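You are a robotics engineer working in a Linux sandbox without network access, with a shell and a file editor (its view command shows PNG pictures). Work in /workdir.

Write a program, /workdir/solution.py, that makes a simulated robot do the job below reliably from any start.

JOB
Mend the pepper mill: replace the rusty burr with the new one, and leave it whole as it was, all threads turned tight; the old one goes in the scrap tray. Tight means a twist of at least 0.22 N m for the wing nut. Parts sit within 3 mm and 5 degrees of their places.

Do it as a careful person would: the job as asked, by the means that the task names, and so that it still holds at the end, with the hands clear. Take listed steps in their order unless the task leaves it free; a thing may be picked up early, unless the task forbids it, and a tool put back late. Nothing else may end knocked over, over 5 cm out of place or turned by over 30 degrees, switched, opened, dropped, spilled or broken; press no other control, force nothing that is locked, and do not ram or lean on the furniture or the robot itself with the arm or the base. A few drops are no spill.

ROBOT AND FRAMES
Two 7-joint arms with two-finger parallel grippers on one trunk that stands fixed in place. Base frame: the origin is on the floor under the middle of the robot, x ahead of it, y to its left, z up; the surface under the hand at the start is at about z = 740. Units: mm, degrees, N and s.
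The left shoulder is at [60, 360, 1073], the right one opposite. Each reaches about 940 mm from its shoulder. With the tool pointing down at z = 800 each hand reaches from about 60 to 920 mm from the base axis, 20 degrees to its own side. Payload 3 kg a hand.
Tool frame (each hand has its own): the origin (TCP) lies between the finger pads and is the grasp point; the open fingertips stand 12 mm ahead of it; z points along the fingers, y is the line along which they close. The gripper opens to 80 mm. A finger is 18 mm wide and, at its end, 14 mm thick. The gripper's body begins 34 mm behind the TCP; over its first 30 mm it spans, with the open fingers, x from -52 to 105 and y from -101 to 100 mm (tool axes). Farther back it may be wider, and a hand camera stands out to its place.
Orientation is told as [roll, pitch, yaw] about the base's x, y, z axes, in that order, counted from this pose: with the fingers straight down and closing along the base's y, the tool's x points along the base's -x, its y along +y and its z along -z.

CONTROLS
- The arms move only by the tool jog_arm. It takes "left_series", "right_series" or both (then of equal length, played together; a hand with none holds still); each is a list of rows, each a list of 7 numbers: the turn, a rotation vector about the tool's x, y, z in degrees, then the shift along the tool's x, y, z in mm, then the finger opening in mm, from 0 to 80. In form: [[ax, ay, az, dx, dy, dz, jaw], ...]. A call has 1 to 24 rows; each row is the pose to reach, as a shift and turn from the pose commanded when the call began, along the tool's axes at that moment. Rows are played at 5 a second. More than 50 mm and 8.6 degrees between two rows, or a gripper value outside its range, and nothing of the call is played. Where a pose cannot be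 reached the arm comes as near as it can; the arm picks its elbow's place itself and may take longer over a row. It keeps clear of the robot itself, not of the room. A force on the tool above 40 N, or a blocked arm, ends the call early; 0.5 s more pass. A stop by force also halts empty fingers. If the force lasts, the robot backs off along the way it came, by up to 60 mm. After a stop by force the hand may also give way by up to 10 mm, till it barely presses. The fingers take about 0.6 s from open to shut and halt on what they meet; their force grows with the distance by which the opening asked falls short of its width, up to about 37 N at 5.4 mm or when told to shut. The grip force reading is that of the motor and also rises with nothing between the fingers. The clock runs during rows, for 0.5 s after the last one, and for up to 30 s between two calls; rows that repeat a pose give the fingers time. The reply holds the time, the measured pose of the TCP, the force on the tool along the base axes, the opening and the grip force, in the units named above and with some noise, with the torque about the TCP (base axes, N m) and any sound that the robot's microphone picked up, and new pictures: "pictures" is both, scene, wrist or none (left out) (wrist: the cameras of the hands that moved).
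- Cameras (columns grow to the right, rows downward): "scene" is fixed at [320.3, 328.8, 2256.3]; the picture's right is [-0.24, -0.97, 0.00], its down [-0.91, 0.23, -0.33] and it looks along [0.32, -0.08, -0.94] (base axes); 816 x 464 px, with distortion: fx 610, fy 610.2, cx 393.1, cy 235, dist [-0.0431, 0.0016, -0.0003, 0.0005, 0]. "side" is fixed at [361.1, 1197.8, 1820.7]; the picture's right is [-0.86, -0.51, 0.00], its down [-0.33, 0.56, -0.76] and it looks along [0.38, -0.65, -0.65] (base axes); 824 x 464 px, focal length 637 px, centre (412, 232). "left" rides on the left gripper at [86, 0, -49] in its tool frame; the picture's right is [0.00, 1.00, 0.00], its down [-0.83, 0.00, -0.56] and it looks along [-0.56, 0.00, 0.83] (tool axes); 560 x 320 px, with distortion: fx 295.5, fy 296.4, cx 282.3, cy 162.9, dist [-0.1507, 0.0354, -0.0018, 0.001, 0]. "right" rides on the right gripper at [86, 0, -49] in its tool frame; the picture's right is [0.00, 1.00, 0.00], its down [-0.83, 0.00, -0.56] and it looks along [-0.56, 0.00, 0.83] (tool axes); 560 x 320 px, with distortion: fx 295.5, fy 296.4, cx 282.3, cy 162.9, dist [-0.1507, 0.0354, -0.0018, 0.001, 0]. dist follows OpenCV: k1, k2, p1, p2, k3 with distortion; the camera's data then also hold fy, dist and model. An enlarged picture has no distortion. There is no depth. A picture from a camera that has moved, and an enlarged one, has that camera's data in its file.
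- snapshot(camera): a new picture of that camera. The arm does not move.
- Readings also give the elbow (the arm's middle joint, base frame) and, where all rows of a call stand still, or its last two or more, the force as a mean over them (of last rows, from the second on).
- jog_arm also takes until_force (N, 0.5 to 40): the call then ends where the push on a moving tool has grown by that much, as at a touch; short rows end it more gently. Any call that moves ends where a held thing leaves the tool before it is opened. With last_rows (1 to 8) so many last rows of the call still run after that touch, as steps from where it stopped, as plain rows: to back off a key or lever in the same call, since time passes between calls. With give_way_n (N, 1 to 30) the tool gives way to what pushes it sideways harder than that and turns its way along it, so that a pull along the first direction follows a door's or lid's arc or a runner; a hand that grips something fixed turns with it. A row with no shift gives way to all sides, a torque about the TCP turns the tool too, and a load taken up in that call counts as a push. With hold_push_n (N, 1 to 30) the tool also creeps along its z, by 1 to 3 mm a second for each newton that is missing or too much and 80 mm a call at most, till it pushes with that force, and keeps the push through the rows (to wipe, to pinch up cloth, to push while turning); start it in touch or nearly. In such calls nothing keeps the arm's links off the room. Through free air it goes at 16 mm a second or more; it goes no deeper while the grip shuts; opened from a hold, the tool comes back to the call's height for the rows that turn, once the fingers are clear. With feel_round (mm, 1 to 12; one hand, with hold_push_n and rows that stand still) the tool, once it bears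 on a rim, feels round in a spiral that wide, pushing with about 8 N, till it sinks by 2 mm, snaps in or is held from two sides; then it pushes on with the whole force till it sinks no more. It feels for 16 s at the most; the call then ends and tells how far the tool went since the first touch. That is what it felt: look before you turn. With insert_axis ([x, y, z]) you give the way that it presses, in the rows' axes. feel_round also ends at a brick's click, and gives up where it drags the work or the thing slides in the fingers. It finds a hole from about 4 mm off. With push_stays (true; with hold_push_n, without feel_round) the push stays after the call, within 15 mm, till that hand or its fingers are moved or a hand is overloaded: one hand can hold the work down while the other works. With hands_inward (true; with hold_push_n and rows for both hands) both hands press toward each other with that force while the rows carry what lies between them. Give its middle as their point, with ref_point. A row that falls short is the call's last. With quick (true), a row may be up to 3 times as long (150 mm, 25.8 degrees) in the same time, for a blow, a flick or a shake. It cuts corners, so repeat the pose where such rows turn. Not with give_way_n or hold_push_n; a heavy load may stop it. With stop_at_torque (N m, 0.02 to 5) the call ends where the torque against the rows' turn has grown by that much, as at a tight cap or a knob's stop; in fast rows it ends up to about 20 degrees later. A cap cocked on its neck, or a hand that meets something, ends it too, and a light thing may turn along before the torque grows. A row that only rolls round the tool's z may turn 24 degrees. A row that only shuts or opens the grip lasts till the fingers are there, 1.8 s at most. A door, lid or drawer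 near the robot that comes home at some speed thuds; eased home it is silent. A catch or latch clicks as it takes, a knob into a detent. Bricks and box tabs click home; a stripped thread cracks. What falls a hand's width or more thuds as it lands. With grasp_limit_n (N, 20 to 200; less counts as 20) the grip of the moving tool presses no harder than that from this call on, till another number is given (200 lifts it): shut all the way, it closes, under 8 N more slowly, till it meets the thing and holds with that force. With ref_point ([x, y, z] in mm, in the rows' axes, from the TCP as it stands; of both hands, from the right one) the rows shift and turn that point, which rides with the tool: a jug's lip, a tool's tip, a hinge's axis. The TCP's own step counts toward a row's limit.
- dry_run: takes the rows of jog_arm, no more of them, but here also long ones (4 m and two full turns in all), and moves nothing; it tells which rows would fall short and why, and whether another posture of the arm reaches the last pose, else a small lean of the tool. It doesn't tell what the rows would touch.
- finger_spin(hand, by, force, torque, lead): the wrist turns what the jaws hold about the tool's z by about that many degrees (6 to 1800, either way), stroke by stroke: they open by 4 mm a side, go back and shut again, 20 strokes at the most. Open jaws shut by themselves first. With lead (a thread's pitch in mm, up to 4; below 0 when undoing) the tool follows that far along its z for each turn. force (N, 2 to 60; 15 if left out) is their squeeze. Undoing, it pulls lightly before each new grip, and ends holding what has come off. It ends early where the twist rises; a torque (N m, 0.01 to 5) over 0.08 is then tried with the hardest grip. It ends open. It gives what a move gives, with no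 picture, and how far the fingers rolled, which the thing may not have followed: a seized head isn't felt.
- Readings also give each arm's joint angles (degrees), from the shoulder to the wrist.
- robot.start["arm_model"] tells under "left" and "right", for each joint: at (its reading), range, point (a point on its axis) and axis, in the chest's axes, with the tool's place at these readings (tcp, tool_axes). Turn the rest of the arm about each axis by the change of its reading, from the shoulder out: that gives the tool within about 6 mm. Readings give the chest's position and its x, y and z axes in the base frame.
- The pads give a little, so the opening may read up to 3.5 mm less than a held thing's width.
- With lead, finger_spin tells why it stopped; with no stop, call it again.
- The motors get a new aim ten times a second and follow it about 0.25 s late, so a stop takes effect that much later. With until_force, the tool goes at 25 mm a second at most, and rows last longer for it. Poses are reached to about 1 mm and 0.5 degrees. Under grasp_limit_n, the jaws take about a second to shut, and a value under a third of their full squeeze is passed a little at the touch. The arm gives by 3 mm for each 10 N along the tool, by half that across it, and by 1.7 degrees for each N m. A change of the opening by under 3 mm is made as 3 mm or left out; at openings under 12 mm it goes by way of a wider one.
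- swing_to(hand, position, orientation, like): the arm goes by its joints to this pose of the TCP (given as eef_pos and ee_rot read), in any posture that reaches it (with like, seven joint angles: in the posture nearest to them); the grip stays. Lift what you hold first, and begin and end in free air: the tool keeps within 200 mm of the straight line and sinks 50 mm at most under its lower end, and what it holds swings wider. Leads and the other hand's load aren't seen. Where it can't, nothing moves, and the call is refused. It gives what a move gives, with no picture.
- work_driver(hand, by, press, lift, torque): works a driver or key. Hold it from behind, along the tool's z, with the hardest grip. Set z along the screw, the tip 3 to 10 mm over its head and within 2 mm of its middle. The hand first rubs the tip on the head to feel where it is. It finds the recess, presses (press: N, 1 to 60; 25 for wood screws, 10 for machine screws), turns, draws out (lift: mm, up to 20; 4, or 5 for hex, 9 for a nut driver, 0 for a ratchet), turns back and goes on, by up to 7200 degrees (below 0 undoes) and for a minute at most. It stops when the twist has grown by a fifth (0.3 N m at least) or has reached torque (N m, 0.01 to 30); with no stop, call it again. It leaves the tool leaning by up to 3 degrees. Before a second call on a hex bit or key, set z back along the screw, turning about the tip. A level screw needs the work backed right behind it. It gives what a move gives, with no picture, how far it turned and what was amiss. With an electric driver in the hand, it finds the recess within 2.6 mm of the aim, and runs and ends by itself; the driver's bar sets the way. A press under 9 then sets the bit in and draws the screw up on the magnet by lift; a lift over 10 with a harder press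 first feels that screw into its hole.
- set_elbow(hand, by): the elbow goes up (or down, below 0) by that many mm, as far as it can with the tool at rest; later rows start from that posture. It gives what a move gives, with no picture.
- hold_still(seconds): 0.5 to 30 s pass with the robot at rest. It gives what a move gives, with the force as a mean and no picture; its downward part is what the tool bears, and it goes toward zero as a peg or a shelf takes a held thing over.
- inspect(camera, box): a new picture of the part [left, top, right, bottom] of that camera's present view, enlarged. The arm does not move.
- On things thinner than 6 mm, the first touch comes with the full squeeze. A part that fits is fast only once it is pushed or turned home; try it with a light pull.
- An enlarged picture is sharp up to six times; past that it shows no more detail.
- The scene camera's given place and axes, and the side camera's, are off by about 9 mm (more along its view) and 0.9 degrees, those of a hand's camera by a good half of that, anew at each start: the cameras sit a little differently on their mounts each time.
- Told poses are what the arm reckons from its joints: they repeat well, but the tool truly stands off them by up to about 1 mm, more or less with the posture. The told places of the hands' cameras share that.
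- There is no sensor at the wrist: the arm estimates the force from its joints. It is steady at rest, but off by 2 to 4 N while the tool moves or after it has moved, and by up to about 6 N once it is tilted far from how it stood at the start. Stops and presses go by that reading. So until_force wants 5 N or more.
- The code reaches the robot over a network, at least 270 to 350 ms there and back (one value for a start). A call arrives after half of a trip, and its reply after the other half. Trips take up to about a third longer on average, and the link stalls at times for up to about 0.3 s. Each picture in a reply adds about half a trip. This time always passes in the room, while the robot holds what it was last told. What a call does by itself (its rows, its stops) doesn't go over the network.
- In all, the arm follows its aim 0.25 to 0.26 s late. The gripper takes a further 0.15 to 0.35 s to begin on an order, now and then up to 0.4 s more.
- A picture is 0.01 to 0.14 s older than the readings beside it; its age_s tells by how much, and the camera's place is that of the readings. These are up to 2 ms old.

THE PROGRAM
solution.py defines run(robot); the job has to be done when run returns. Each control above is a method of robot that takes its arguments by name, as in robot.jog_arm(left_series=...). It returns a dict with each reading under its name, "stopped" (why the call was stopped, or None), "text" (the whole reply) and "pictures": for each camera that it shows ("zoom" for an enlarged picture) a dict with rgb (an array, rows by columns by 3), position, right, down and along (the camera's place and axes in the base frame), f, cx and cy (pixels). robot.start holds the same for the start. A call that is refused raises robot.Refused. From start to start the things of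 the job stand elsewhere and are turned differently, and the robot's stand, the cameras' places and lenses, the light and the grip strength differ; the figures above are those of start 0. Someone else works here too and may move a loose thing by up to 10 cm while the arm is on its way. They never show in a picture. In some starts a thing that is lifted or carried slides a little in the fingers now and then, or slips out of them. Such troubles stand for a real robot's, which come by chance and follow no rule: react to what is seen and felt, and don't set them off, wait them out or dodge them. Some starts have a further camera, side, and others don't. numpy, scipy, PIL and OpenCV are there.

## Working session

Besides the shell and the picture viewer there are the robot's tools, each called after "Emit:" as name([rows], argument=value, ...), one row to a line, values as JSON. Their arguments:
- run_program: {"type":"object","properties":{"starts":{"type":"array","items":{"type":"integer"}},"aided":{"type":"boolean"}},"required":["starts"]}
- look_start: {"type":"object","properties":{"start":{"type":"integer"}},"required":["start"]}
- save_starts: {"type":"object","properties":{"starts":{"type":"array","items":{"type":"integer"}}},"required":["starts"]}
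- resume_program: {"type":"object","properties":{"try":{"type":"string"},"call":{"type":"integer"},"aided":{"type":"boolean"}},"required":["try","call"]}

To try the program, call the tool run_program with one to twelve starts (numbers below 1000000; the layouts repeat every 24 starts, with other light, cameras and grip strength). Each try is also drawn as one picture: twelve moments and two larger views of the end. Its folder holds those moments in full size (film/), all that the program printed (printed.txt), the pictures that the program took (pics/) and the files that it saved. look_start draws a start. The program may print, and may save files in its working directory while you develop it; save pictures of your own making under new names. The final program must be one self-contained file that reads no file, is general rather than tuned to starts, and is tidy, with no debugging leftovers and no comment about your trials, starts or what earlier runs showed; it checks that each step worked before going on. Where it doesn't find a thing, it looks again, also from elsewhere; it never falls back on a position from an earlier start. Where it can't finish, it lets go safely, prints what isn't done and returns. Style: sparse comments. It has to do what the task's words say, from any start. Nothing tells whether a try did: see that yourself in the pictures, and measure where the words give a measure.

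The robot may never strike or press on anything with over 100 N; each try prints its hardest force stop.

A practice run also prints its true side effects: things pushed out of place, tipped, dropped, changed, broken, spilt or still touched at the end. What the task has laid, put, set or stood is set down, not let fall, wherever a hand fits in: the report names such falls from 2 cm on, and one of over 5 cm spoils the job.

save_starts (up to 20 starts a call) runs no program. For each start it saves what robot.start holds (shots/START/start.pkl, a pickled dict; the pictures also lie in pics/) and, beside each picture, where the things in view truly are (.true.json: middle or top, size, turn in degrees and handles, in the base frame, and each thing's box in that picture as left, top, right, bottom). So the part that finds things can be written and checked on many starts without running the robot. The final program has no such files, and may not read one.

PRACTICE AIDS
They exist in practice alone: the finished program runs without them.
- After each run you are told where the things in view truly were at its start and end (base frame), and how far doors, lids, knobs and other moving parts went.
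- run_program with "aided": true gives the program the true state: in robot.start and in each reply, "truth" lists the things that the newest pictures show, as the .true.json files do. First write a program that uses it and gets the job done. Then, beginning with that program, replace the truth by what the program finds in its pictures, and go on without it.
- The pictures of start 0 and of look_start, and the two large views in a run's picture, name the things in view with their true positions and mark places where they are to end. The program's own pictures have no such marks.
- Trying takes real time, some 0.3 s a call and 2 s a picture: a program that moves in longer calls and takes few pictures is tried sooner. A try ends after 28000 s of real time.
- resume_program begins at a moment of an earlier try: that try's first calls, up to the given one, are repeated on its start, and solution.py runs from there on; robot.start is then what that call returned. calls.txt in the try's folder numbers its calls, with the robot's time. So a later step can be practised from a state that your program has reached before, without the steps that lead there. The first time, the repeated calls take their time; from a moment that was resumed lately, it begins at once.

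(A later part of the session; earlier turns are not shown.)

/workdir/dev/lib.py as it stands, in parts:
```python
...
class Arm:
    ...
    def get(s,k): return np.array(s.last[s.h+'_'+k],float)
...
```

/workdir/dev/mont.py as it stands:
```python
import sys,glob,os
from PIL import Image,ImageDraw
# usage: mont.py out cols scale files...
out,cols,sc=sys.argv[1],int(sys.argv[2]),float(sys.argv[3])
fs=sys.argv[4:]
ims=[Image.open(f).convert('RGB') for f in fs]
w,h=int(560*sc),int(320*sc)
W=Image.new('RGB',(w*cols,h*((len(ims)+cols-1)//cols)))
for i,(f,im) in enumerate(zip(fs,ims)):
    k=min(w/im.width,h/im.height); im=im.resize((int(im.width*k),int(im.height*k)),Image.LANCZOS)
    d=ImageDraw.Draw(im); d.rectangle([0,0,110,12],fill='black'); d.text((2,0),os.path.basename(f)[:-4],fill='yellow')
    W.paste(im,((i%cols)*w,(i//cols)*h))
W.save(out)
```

View /tmp/m1.png

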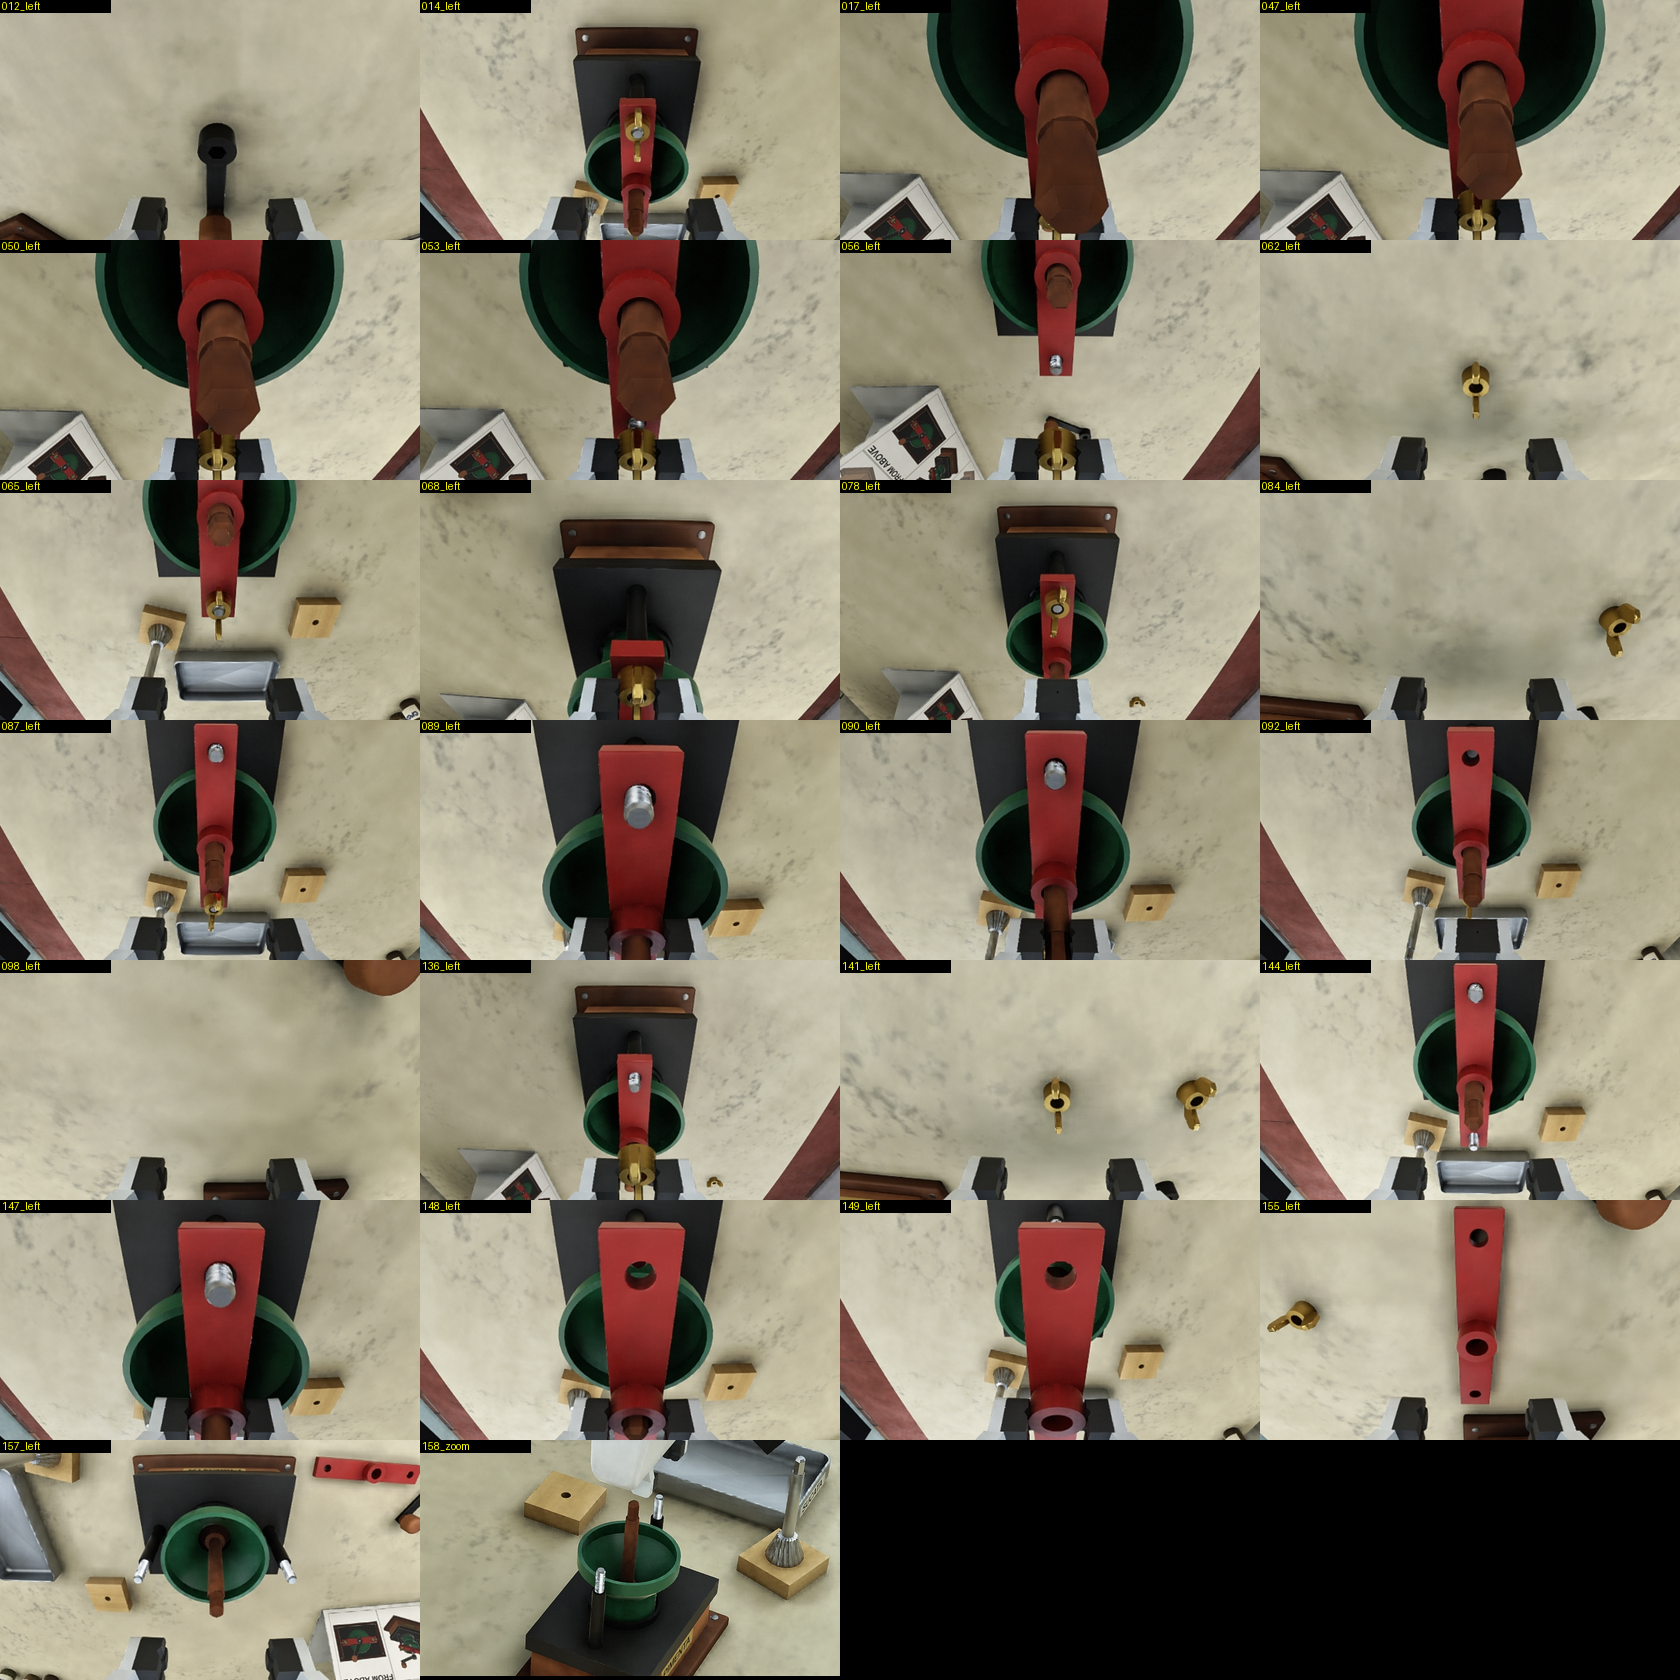

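View /tmp/m2.png

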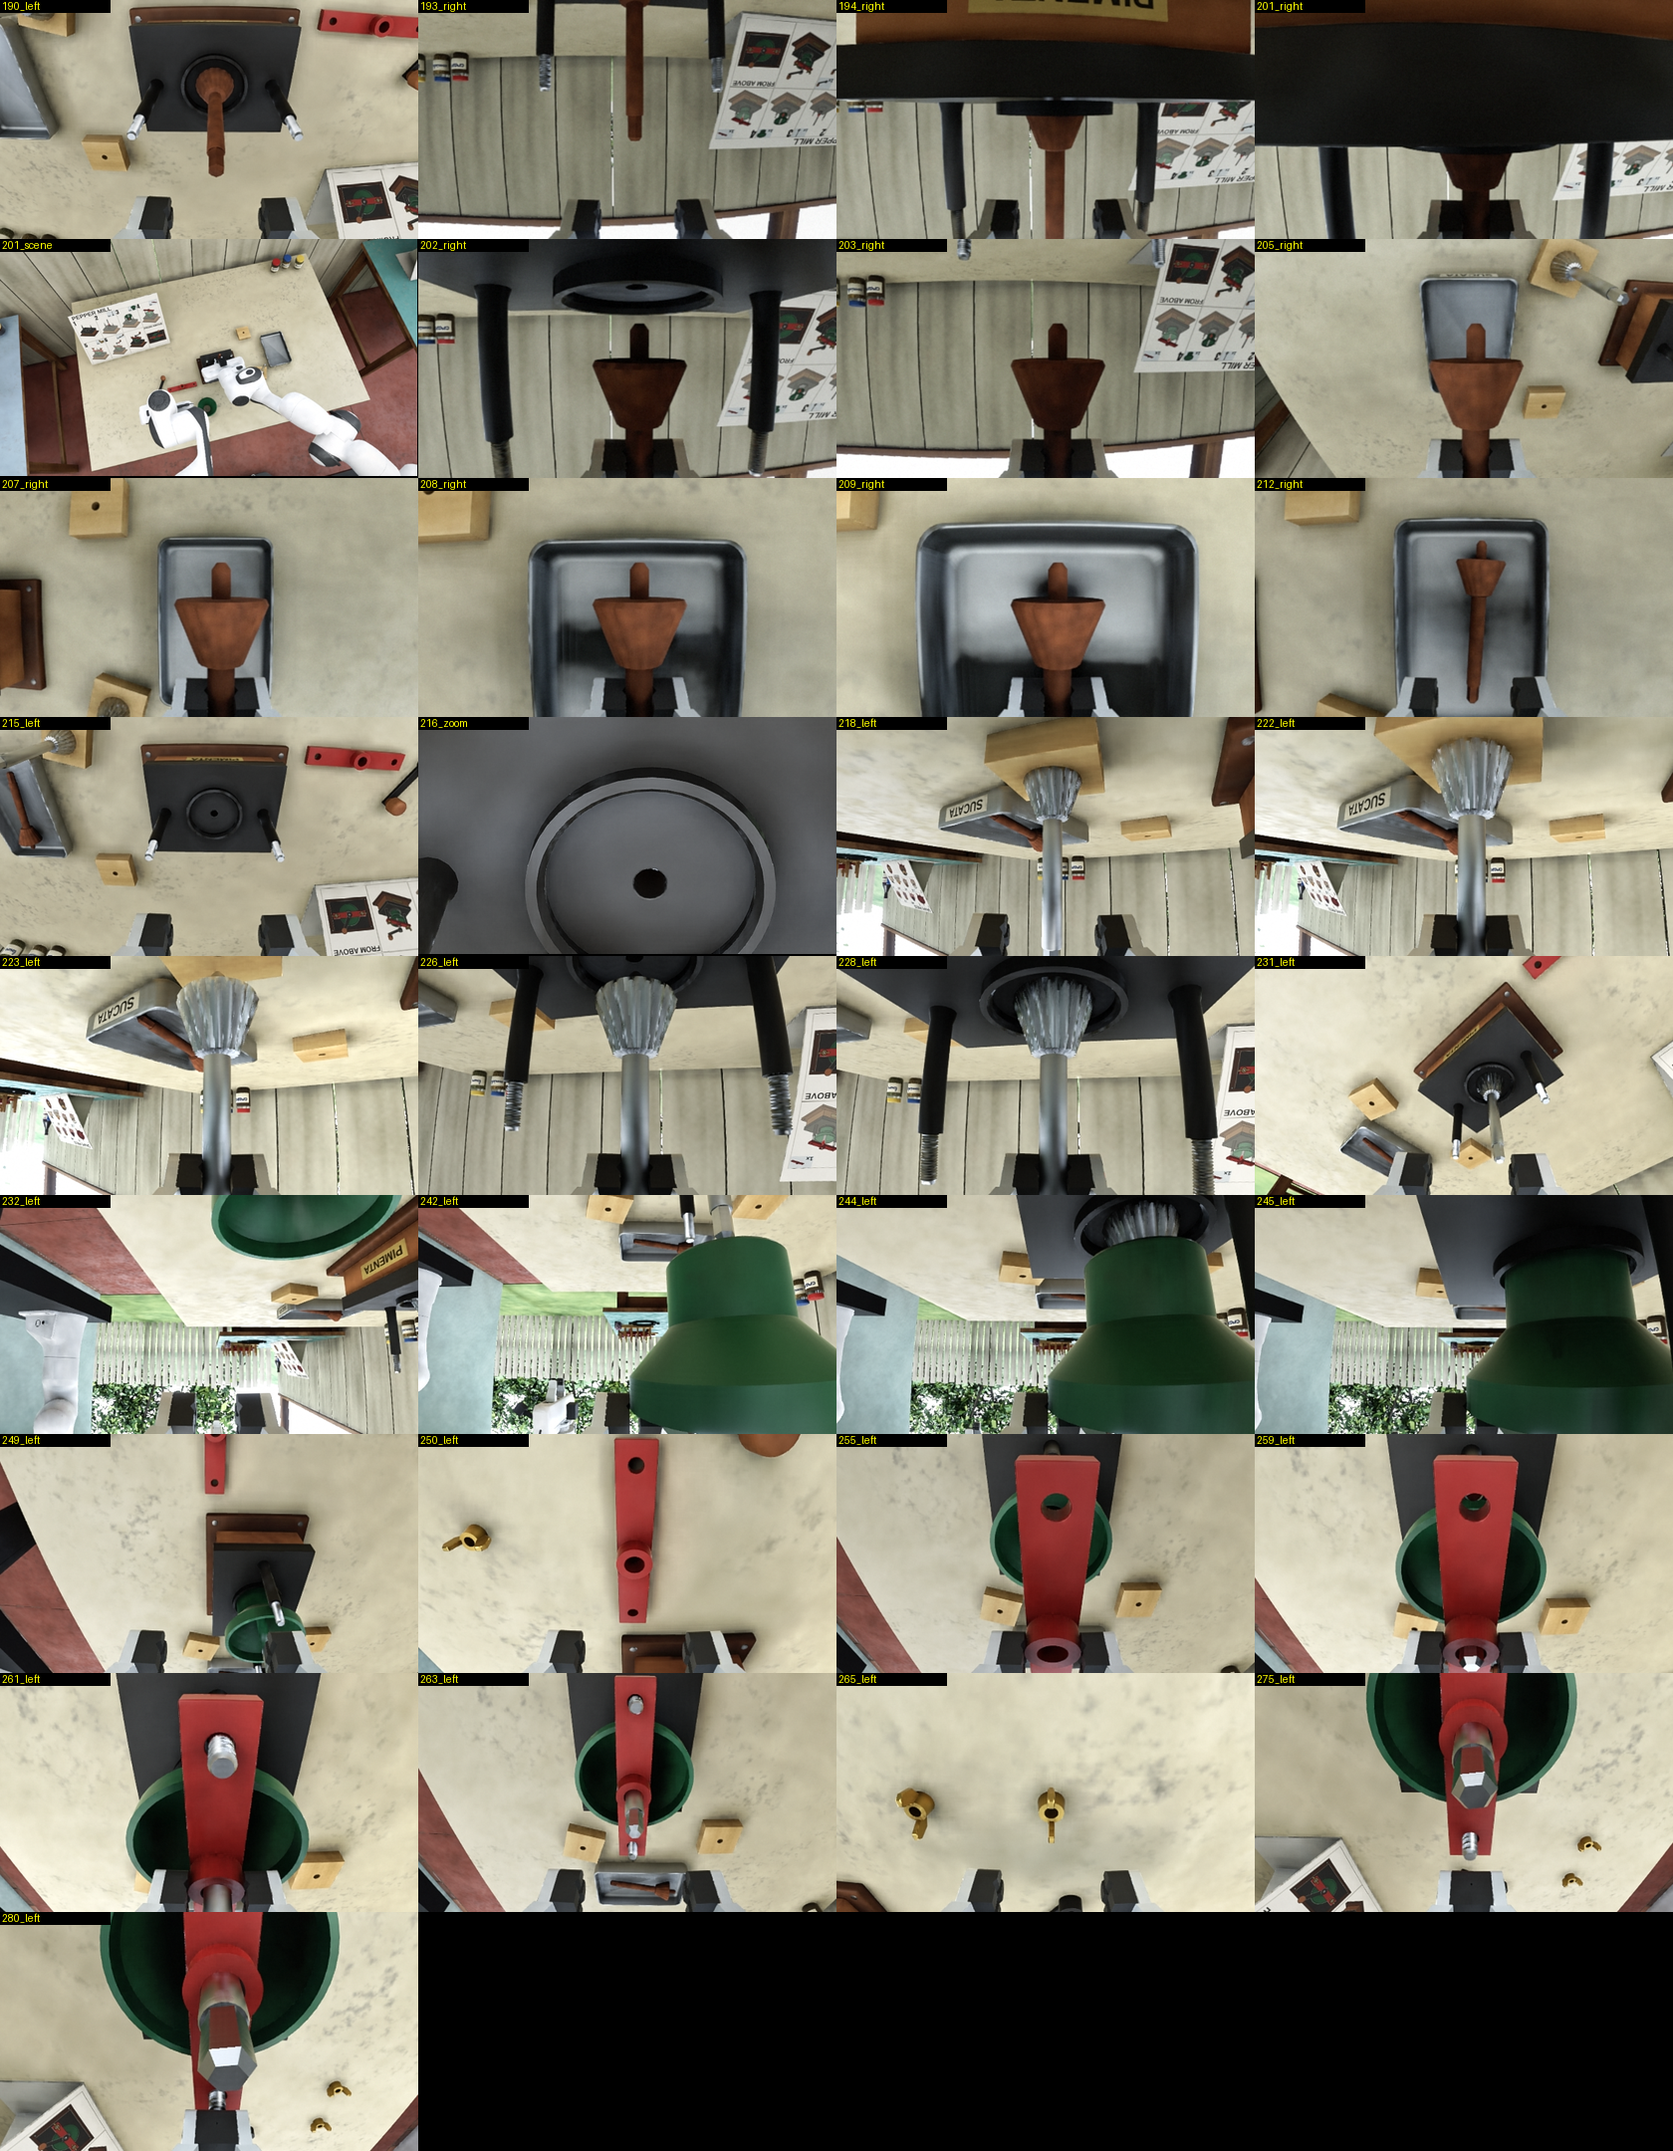

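```bash
cd /workdir; python - <<'E'
import pickle,glob,json,numpy as np
for s in sorted(glob.glob('shots/*'),key=lambda s:int(s.split('/')[1])):
    d=pickle.load(open(s+'/start.pkl','rb'))
    am=d['arm_model']
    if s.endswith('/0'): print(d.keys()); print(am['left'])
    print(s,d['chest position'],np.round(d['chest axes'][0],3),d['left_eef_pos'],d['left_ee_rot'],d['right_eef_pos'],d['right_ee_rot'],'side' in d['pictures'], np.round(d['pictures']['scene']['position']), d['pictures']['left']['rgb'].shape, d['pictures']['left']['f'])
print(json.load(open('shots/0/pics/000_scene.true.json')))
E
```

```text
dict_keys(['stopped', 'text', 'time_s', 'left_eef_pos', 'left_ee_rot', 'left_contact_force', 'left_wrist_torque', 'left_finger_gap', 'left_grip_force', 'left_joint angles', 'left_elbow', 'right_eef_pos', 'right_ee_rot', 'right_contact_force', 'right_wrist_torque', 'right_finger_gap', 'right_grip_force', 'right_joint angles', 'right_elbow', 'chest position', 'chest axes', 'pictures', 'arm_model'])
{'at': [8.26, -14.0, 8.36, 131.91, 2.31, 62.05, 15.29], 'range': [[-164.0, 164.0], [-99.0, 99.0], [-164.0, 164.0], [6.0, 174.0], [-164.0, 164.0], [-33.0, 179.0], [-209.0, 119.0]], 'point': [[60.0, 360.0, 0.0], [60.0, 360.0, 0.0], [-15.7, 371.0, 306.6], [61.0, 347.7, 326.4], [424.4, 244.9, 218.6], [424.4, 244.9, 218.6], [509.2, 221.7, 111.5]], 'axis': [[0.0, 0.0, -1.0], [0.1437, 0.9896, 0.0], [0.2394, -0.0348, -0.9703], [0.2817, 0.9589, 0.0352], [-0.8514, 0.2329, 0.47], [0.2636, 0.9646, -0.0004], [0.0016, 0.0, 1.0]], 'slides': [False, False, False, False, False, False, False], 'tcp': [509.0, 221.7, 11.5], 'tool_axes': [[-1.0, -0.0001, 0.0016], [-0.0001, 1.0, 0.0], [-0.0016, 0.0, -1.0]]}
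shots/0 [0.1, 0.1, 1072.9] [ 1. -0.  0.] [509.1, 221.7, 1084.5] [0.0, 0.1, 0.0] [570.5, -264.0, 1099.4] [0.0, 0.0, 0.0] True [ 320.  329. 2256.] (320, 560, 3) 295.5
shots/1 [-0.2, -0.0, 1072.9] [ 1. -0.  0.] [496.9, 313.8, 1114.4] [0.0, 0.0, 0.0] [638.6, -158.7, 1082.4] [0.0, 0.0, -0.1] True [ 356.  352. 2145.] (320, 560, 3) 295.5
shots/2 [0.0, 0.0, 1072.9] [ 1. -0.  0.] [507.5, 230.2, 1180.7] [0.0, 0.0, 0.0] [563.8, -176.3, 1120.1] [0.0, -0.1, 0.1] True [ 514.  214. 1953.] (320, 560, 3) 295.5
shots/3 [0.2, -0.1, 1072.9] [ 1. -0.  0.] [613.4, 310.8, 1154.5] [0.0, 0.0, 0.1] [595.9, -226.0, 1146.3] [0.0, 0.0, 0.0] True [ 358.   67. 1891.] (320, 560, 3) 295.5
shots/4 [-0.1, -0.1, 1072.9] [ 1. -0.  0.] [485.7, 308.8, 1115.4] [0.0, 0.0, 0.0] [669.9, -162.1, 1134.2] [0.0, 0.0, 0.0] True [ 559.  243. 1959.] (320, 560, 3) 295.5
shots/5 [0.0, -0.0, 1073.1] [ 1. -0.  0.] [514.4, 254.2, 1177.1] [0.0, 0.0, 0.0] [537.8, -134.3, 1137.4] [0.0, 0.0, 0.0] True [ 671.  233. 1962.] (320, 560, 3) 295.5
shots/6 [0.1, -0.0, 1073.0] [ 1. -0.  0.] [598.2, 312.3, 1166.6] [0.0, 0.0, 0.0] [592.8, -146.4, 1122.8] [0.1, -0.1, -0.1] True [ 538.   58. 1834.] (320, 560, 3) 295.5
shots/7 [-0.0, -0.1, 1073.0] [1. 0. 0.] [451.8, 254.8, 1105.0] [0.0, 0.0, 0.0] [556.7, -149.4, 1078.0] [0.0, 0.0, 0.0] True [ 367.   75. 1854.] (320, 560, 3) 295.5
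shots/8 [-0.2, -0.0, 1073.0] [ 1. -0.  0.] [463.2, 266.8, 1092.0] [0.0, 0.0, 0.0] [609.7, -206.0, 1126.1] [0.0, 0.0, 0.0] True [ 461.  427. 1888.] (320, 560, 3) 295.5
shots/9 [0.0, -0.0, 1073.2] [ 1. -0.  0.] [611.8, 306.9, 1098.9] [0.0, 0.1, -0.1] [566.8, -192.8, 1141.9] [0.0, 0.0, 0.0] True [ 438.  353. 2285.] (320, 560, 3) 295.5
shots/10 [0.1, 0.2, 1072.9] [ 1. -0.  0.] [504.9, 195.1, 1158.4] [0.0, 0.0, 0.0] [496.0, -225.9, 1173.7] [0.0, 0.0, 0.0] True [ 469.  561. 1903.] (320, 560, 3) 295.5
shots/11 [0.1, -0.0, 1073.1] [ 1. -0.  0.] [630.8, 287.1, 1081.7] [0.1, 0.0, -0.1] [573.1, -256.2, 1108.9] [0.0, 0.0, 0.0] True [ 721.  286. 1952.] (320, 560, 3) 295.5
shots/12 [0.1, -0.0, 1073.1] [ 1. -0.  0.] [440.7, 272.8, 1137.6] [0.0, 0.0, -0.1] [561.2, -235.1, 1142.5] [0.0, 0.0, 0.0] True [ 444.  310. 1956.] (320, 560, 3) 295.5
shots/13 [0.0, -0.2, 1072.9] [ 1. -0.  0.] [453.4, 248.1, 1121.4] [0.0, 0.0, 0.0] [625.4, -241.5, 1171.4] [0.1, -0.1, -0.2] True [ 641.  108. 1869.] (320, 560, 3) 295.5
shots/14 [-0.0, -0.0, 1073.1] [ 1. -0.  0.] [462.0, 227.4, 1164.2] [0.1, 0.0, -0.1] [585.7, -149.4, 1123.6] [0.0, 0.0, -0.1] True [ 823.  250. 1982.] (320, 560, 3) 295.5
shots/15 [-0.0, -0.2, 1073.1] [ 1. -0.  0.] [488.6, 198.4, 1105.9] [0.0, -0.1, 0.0] [511.7, -203.0, 1158.9] [0.0, 0.0, 0.0] True [ 309.   93. 1892.] (320, 560, 3) 295.5
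shots/16 [0.1, 0.1, 1073.1] [ 1. -0.  0.] [503.2, 286.8, 1095.9] [0.0, 0.0, 0.0] [593.3, -163.6, 1171.4] [-0.1, -0.1, -0.1] True [ 467.  467. 1884.] (320, 560, 3) 295.5
shots/17 [-0.2, 0.1, 1073.1] [ 1. -0.  0.] [621.3, 282.4, 1100.6] [-0.1, 0.1, -0.2] [496.7, -222.1, 1157.0] [0.0, 0.0, 0.0] True [ 666.  -38. 1920.] (320, 560, 3) 295.5
shots/18 [-0.1, 0.1, 1072.7] [1. 0. 0.] [592.0, 349.3, 1078.4] [0.0, 0.0, 0.0] [524.2, -128.5, 1154.8] [0.0, -0.1, -0.1] True [ 368.  183. 1874.] (320, 560, 3) 295.5
shots/19 [-0.0, 0.1, 1072.8] [ 1. -0.  0.] [621.4, 260.7, 1156.8] [0.0, 0.0, 0.0] [589.2, -224.5, 1108.7] [0.0, 0.0, -0.1] True [ 339.   34. 1888.] (320, 560, 3) 295.5
shots/20 [-0.1, 0.0, 1073.1] [1. 0. 0.] [589.0, 344.1, 1173.1] [0.0, -0.1, 0.1] [631.5, -266.9, 1086.0] [0.0, 0.0, 0.0] True [ 551.  157. 1890.] (320, 560, 3) 295.5
shots/21 [0.1, 0.1, 1073.1] [ 1. -0.  0.] [621.8, 294.0, 1109.0] [0.0, 0.0, 0.0] [517.3, -164.7, 1143.7] [0.0, 0.0, -0.1] True [ 530.   30. 1811.] (320, 560, 3) 295.5
shots/22 [0.1, -0.1, 1073.0] [ 1. -0.  0.] [622.5, 262.5, 1125.6] [0.0, -0.2, -0.2] [550.1, -234.5, 1175.9] [0.0, 0.0, 0.0] True [ 655.  281. 2007.] (320, 560, 3) 295.5
shots/23 [-0.1, 0.1, 1072.8] [ 1. -0.  0.] [553.1, 285.1, 1119.7] [0.0, 0.0, 0.0] [555.4, -201.9, 1127.5] [0.0, 0.0, -0.1] True [ 374.  126. 1841.] (320, 560, 3) 295.5
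shots/24 [0.0, 0.2, 1073.1] [ 1. -0.  0.] [576.1, 342.4, 1169.5] [0.0, 0.0, 0.0] [577.7, -186.3, 1092.1] [0.0, 0.0, 0.0] True [ 360.  138. 1896.] (320, 560, 3) 295.5
shots/25 [-0.0, -0.2, 1072.9] [ 1. -0.  0.] [585.9, 273.6, 1129.7] [0.0, 0.0, 0.0] [631.1, -251.6, 1096.1] [0.0, 0.0, 0.0] True [ 466.  257. 1825.] (320, 560, 3) 295.5
shots/101 [0.1, -0.0, 1073.1] [ 1. -0.  0.] [634.4, 258.8, 1186.5] [0.0, 0.0, 0.0] [542.3, -159.6, 1119.0] [0.0, 0.0, 0.0] True [ 444.  183. 1909.] (320, 560, 3) 295.5
shots/202 [-0.2, 0.0, 1073.0] [ 1. -0.  0.] [618.8, 272.9, 1182.8] [0.0, 0.0, 0.0] [601.3, -226.5, 1080.1] [0.1, -0.1, 0.0] True [ 365.  284. 1938.] (320, 560, 3) 295.5
shots/1003 [-0.0, -0.0, 1073.0] [ 1. -0.  0.] [550.7, 287.6, 1181.4] [0.0, 0.0, -0.1] [653.1, -247.3, 1149.5] [0.0, 0.0, -0.1] True [ 591.  304. 1955.] (320, 560, 3) 295.5
shots/5004 [-0.1, 0.0, 1073.0] [ 1. -0.  0.] [605.5, 337.9, 1087.4] [0.0, 0.0, 0.0] [596.9, -157.9, 1090.4] [0.0, 0.0, 0.0] True [ 757.  558. 1916.] (320, 560, 3) 295.5
shots/77777 [0.1, -0.2, 1073.0] [ 1. -0.  0.] [567.7, 365.4, 1152.2] [0.0, 0.0, -0.1] [619.5, -175.6, 1106.9] [0.0, 0.0, 0.0] True [ 606.  210. 1919.] (320, 560, 3) 295.5
shots/123456 [-0.1, 0.0, 1072.8] [ 1. -0.  0.] [597.1, 286.2, 1163.9] [-0.1, 0.0, -0.1] [526.5, -201.0, 1168.1] [0.1, 0.0, -0.1] True [ 641.  251. 1965.] (320, 560, 3) 295.5
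{'time_s': 0.0, 'things': [{'name': 'burr', 'centre': [716.0, -80.0, 813.0], 'size': [38.0, 38.0, 136.0], 'yaw': -107.0, 'tilt': 0, 'foot_top_z': [745.0, 881.0], 'box': [502, 244, 520, 268]}, {'name': 'green hopper', 'centre': [800.0, 120.0, 840.0], 'size': [92.0, 92.0, 64.0], 'yaw': -90.0, 'tilt': 0, 'foot_top_z': [808.0, 872.0], 'box': [409, 217, 448, 255]}, {'name': 'red bridge', 'centre': [800.0, 120.0, 883.0], 'size': [148.0, 24.0, 22.0], 'yaw': -90.0, 'tilt': 0, 'foot_top_z': [872.0, 894.0], 'box': [398, 222, 460, 246]}, {'name': 'crank', 'centre': [833.0, 101.0, 927.0], 'size': [97.0, 25.0, 34.0], 'yaw': -30.0, 'tilt': 3, 'foot_top_z': [908.0, 947.0], 'box': [425, 191, 444, 233]}, {'name': 'wing nut', 'centre': [800.0, 180.0, 892.0], 'size': [37.0, 18.0, 21.0], 'yaw': -90.0, 'tilt': 0, 'foot_top_z': [882.0, 903.0], 'box': [397, 234, 413, 243]}, {'name': 'wing nut', 'centre': [800.0, 60.0, 892.0], 'size': [37.0, 18.0, 21.0], 'yaw': -90.0, 'tilt': 0, 'foot_top_z': [882.0, 903.0], 'box': [446, 222, 461, 231]}, {'name': 'rusty burr', 'centre': [800.0, 120.0, 861.0], 'size': [38.0, 38.0, 136.0], 'yaw': -90.0, 'tilt': 0, 'foot_top_z': [793.0, 929.0], 'box': [421, 225, 434, 247]}, {'name': 'scrap tray', 'top': [820.0, -195.0, 744.0], 'size': [114.0, 174.0], 'yaw': -90.0}, {'name': 'spindle block', 'centre': [716.0, -80.0, 750.0], 'size': [64.0, 64.0, 20.0], 'yaw': -107.0, 'tilt': 0, 'foot_top_z': [740.0, 760.0], 'box': [496, 250, 522, 276]}, {'name': 'scrap tray', 'centre': [820.0, -195.0, 754.0], 'size': [120.0, 180.0, 28.0], 'yaw': -90.0, 'tilt': 0, 'foot_top_z': [740.0, 768.0], 'box': [508, 180, 570, 252]}]}
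```

```bash
mkdir -p /workdir/dev/src; cd /workdir; cat > dev/colstat.py <<'E'
import pickle,glob,json,numpy as np,cv2
def proj(p,P):
    A=np.array([p['right'],p['down'],p['along']]); q=(np.array(P,float)-p['position'])@A.T
    x,y=q[0]/q[2],q[1]/q[2]; k=p.get('dist',[0]*5); r2=x*x+y*y; s=1+k[0]*r2+k[1]*r2*r2
    return p['cx']+p['f']*x*s,p['cy']+p.get('fy',p['f'])*y*s
for s in sorted(glob.glob('shots/*'),key=lambda s:int(s.split('/')[1])):
    d=pickle.load(open(s+'/start.pkl','rb'))
    out=[]
    for c in ['left','right','scene']:
        p=d['pictures'][c]; im=p['rgb']
        u,v=proj(p,[650,250 if c!='right' else -300,740])
        med=np.median(im.reshape(-1,3),0)
        g=im[...,1].astype(float); noise=np.median(np.abs(cv2.Laplacian(g,cv2.CV_64F)))
        out.append('%s %s n%.1f'%(c,med,noise))
    print(s,out, d['pictures']['scene'].get('dist'), d['pictures']['left']['dist'],d['pictures']['left']['cx'])
E
python dev/colstat.py; python dev/mont.py /tmp/m1.png 4 0.7 $(for i in 1 2 3 4 5 6 7 8 9 10 11 12 13 14 15 16 17 18 19 20; do ls shots/$i/pics/*left.png; done)
```

```text
shots/0 ['left [178. 173. 151.] n2.0', 'right [190. 186. 161.] n3.0', 'scene [163. 162. 142.] n3.0'] [-0.0431  0.0016 -0.0003  0.0005  0.    ] [-0.1507  0.0354 -0.0018  0.001   0.    ] 282.3
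shots/1 ['left [188. 177. 150.] n2.0', 'right [214. 204. 174.] n5.0', 'scene [166. 164. 143.] n3.0'] [-0.0431  0.0016 -0.0003  0.0005  0.    ] [-0.1507  0.0354 -0.0018  0.001   0.    ] 282.3
shots/2 ['left [183. 178. 150.] n3.0', 'right [162. 154. 128.] n4.0', 'scene [129. 130. 109.] n6.0'] [-0.0431  0.0016 -0.0003  0.0005  0.    ] [-0.1507  0.0354 -0.0018  0.001   0.    ] 282.3
shots/3 ['left [164. 160. 138.] n5.0', 'right [198. 193. 165.] n3.0', 'scene [157. 151. 128.] n2.0'] [-0.0431  0.0016 -0.0003  0.0005  0.    ] [-0.1507  0.0354 -0.0018  0.001   0.    ] 282.3
shots/4 ['left [151. 153. 136.] n2.0', 'right [172. 177. 158.] n4.0', 'scene [126. 133. 120.] n2.0'] [-0.0431  0.0016 -0.0003  0.0005  0.    ] [-0.1507  0.0354 -0.0018  0.001   0.    ] 282.3
shots/5 ['left [172. 174. 148.] n3.0', 'right [173. 169. 147.] n2.0', 'scene [160. 159. 137.] n3.0'] [-0.0431  0.0016 -0.0003  0.0005  0.    ] [-0.1507  0.0354 -0.0018  0.001   0.    ] 282.3
shots/6 ['left [177. 170. 147.] n3.0', 'right [150. 156. 138.] n4.0', 'scene [153. 148. 123.] n3.0'] [-0.0431  0.0016 -0.0003  0.0005  0.    ] [-0.1507  0.0354 -0.0018  0.001   0.    ] 282.3
shots/7 ['left [171. 172. 157.] n3.0', 'right [149. 150. 136.] n5.0', 'scene [143. 141. 127.] n5.0'] [-0.0431  0.0016 -0.0003  0.0005  0.    ] [-0.1507  0.0354 -0.0018  0.001   0.    ] 282.3
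shots/8 ['left [188. 175. 152.] n4.0', 'right [167. 167. 151.] n4.0', 'scene [162. 159. 141.] n4.0'] [-0.0431  0.0016 -0.0003  0.0005  0.    ] [-0.1507  0.0354 -0.0018  0.001   0.    ] 282.3
shots/9 ['left [169. 163. 141.] n3.0', 'right [142. 139. 122.] n4.0', 'scene [136. 138. 122.] n6.0'] [-0.0431  0.0016 -0.0003  0.0005  0.    ] [-0.1507  0.0354 -0.0018  0.001   0.    ] 282.3
shots/10 ['left [156. 155. 136.] n2.0', 'right [170. 167. 147.] n2.0', 'scene [162. 160. 136.] n5.0'] [-0.0431  0.0016 -0.0003  0.0005  0.    ] [-0.1507  0.0354 -0.0018  0.001   0.    ] 282.3
shots/11 ['left [132. 128. 113.] n2.0', 'right [181. 177. 154.] n5.0', 'scene [139. 136. 118.] n4.0'] [-0.0431  0.0016 -0.0003  0.0005  0.    ] [-0.1507  0.0354 -0.0018  0.001   0.    ] 282.3
shots/12 ['left [164. 153. 125.] n4.0', 'right [177. 170. 141.] n3.0', 'scene [162. 147. 114.] n3.0'] [-0.0431  0.0016 -0.0003  0.0005  0.    ] [-0.1507  0.0354 -0.0018  0.001   0.    ] 282.3
shots/13 ['left [143. 139. 124.] n2.0', 'right [148. 155. 144.] n4.0', 'scene [136. 134. 117.] n3.0'] [-0.0431  0.0016 -0.0003  0.0005  0.    ] [-0.1507  0.0354 -0.0018  0.001   0.    ] 282.3
shots/14 ['left [154. 142. 119.] n4.0', 'right [194. 184. 158.] n4.0', 'scene [178. 170. 148.] n3.0'] [-0.0431  0.0016 -0.0003  0.0005  0.    ] [-0.1507  0.0354 -0.0018  0.001   0.    ] 282.3
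shots/15 ['left [146. 148. 137.] n3.0', 'right [117. 117. 103.] n3.0', 'scene [158. 156. 138.] n3.0'] [-0.0431  0.0016 -0.0003  0.0005  0.    ] [-0.1507  0.0354 -0.0018  0.001   0.    ] 282.3
shots/16 ['left [149. 148. 134.] n5.0', 'right [166. 157. 136.] n3.0', 'scene [160. 142. 117.] n4.0'] [-0.0431  0.0016 -0.0003  0.0005  0.    ] [-0.1507  0.0354 -0.0018  0.001   0.    ] 282.3
shots/17 ['left [156. 156. 141.] n3.0', 'right [149. 149. 134.] n5.0', 'scene [126. 130. 118.] n3.0'] [-0.0431  0.0016 -0.0003  0.0005  0.    ] [-0.1507  0.0354 -0.0018  0.001   0.    ] 282.3
shots/18 ['left [159. 153. 134.] n2.0', 'right [179. 175. 159.] n4.0', 'scene [168. 164. 145.] n4.0'] [-0.0431  0.0016 -0.0003  0.0005  0.    ] [-0.1507  0.0354 -0.0018  0.001   0.    ] 282.3
shots/19 ['left [154. 154. 139.] n2.0', 'right [148. 143. 125.] n5.0', 'scene [136. 143. 131.] n3.0'] [-0.0431  0.0016 -0.0003  0.0005  0.    ] [-0.1507  0.0354 -0.0018  0.001   0.    ] 282.3
shots/20 ['left [164. 160. 144.] n4.0', 'right [172. 176. 162.] n4.0', 'scene [165. 167. 152.] n2.0'] [-0.0431  0.0016 -0.0003  0.0005  0.    ] [-0.1507  0.0354 -0.0018  0.001   0.    ] 282.3
shots/21 ['left [249. 245. 214.] n3.0', 'right [199. 196. 169.] n5.0', 'scene [162. 157. 133.] n3.0'] [-0.0431  0.0016 -0.0003  0.0005  0.    ] [-0.1507  0.0354 -0.0018  0.001   0.    ] 282.3
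shots/22 ['left [168. 174. 150.] n3.0', 'right [179. 171. 148.] n4.0', 'scene [156. 151. 127.] n3.0'] [-0.0431  0.0016 -0.0003  0.0005  0.    ] [-0.1507  0.0354 -0.0018  0.001   0.    ] 282.3
shots/23 ['left [185. 186. 169.] n2.0', 'right [169. 172. 158.] n6.0', 'scene [173. 174. 156.] n5.0'] [-0.0431  0.0016 -0.0003  0.0005  0.    ] [-0.1507  0.0354 -0.0018  0.001   0.    ] 282.3
shots/24 ['left [153. 150. 137.] n2.0', 'right [171. 166. 145.] n3.0', 'scene [172. 169. 147.] n2.0'] [-0.0431  0.0016 -0.0003  0.0005  0.    ] [-0.1507  0.0354 -0.0018  0.001   0.    ] 282.3
shots/25 ['left [156. 152. 130.] n5.0', 'right [166. 160. 137.] n3.0', 'scene [156. 149. 124.] n2.0'] [-0.0431  0.0016 -0.0003  0.0005  0.    ] [-0.1507  0.0354 -0.0018  0.001   0.    ] 282.3
shots/101 ['left [161. 155. 134.] n6.0', 'right [162. 161. 142.] n4.0', 'scene [149. 147. 126.] n5.0'] [-0.0431  0.0016 -0.0003  0.0005  0.    ] [-0.1507  0.0354 -0.0018  0.001   0.    ] 282.3
shots/202 ['left [150. 151. 134.] n3.0', 'right [148. 150. 140.] n3.0', 'scene [150. 151. 133.] n4.0'] [-0.0431  0.0016 -0.0003  0.0005  0.    ] [-0.1507  0.0354 -0.0018  0.001   0.    ] 282.3
shots/1003 ['left [185. 185. 160.] n3.0', 'right [164. 162. 135.] n3.0', 'scene [156. 146. 118.] n5.0'] [-0.0431  0.0016 -0.0003  0.0005  0.    ] [-0.1507  0.0354 -0.0018  0.001   0.    ] 282.3
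shots/5004 ['left [135. 132. 119.] n3.0', 'right [152. 148. 129.] n4.0', 'scene [138. 141. 127.] n3.0'] [-0.0431  0.0016 -0.0003  0.0005  0.    ] [-0.1507  0.0354 -0.0018  0.001   0.    ] 282.3
shots/77777 ['left [141. 143. 129.] n2.0', 'right [147. 142. 123.] n5.0', 'scene [157. 156. 141.] n3.0'] [-0.0431  0.0016 -0.0003  0.0005  0.    ] [-0.1507  0.0354 -0.0018  0.001   0.    ] 282.3
shots/123456 ['left [177. 167. 139.] n3.0', 'right [170. 159. 129.] n4.0', 'scene [153. 146. 119.] n3.0'] [-0.0431  0.0016 -0.0003  0.0005  0.    ] [-0.1507  0.0354 -0.0018  0.001   0.    ] 282.3
```

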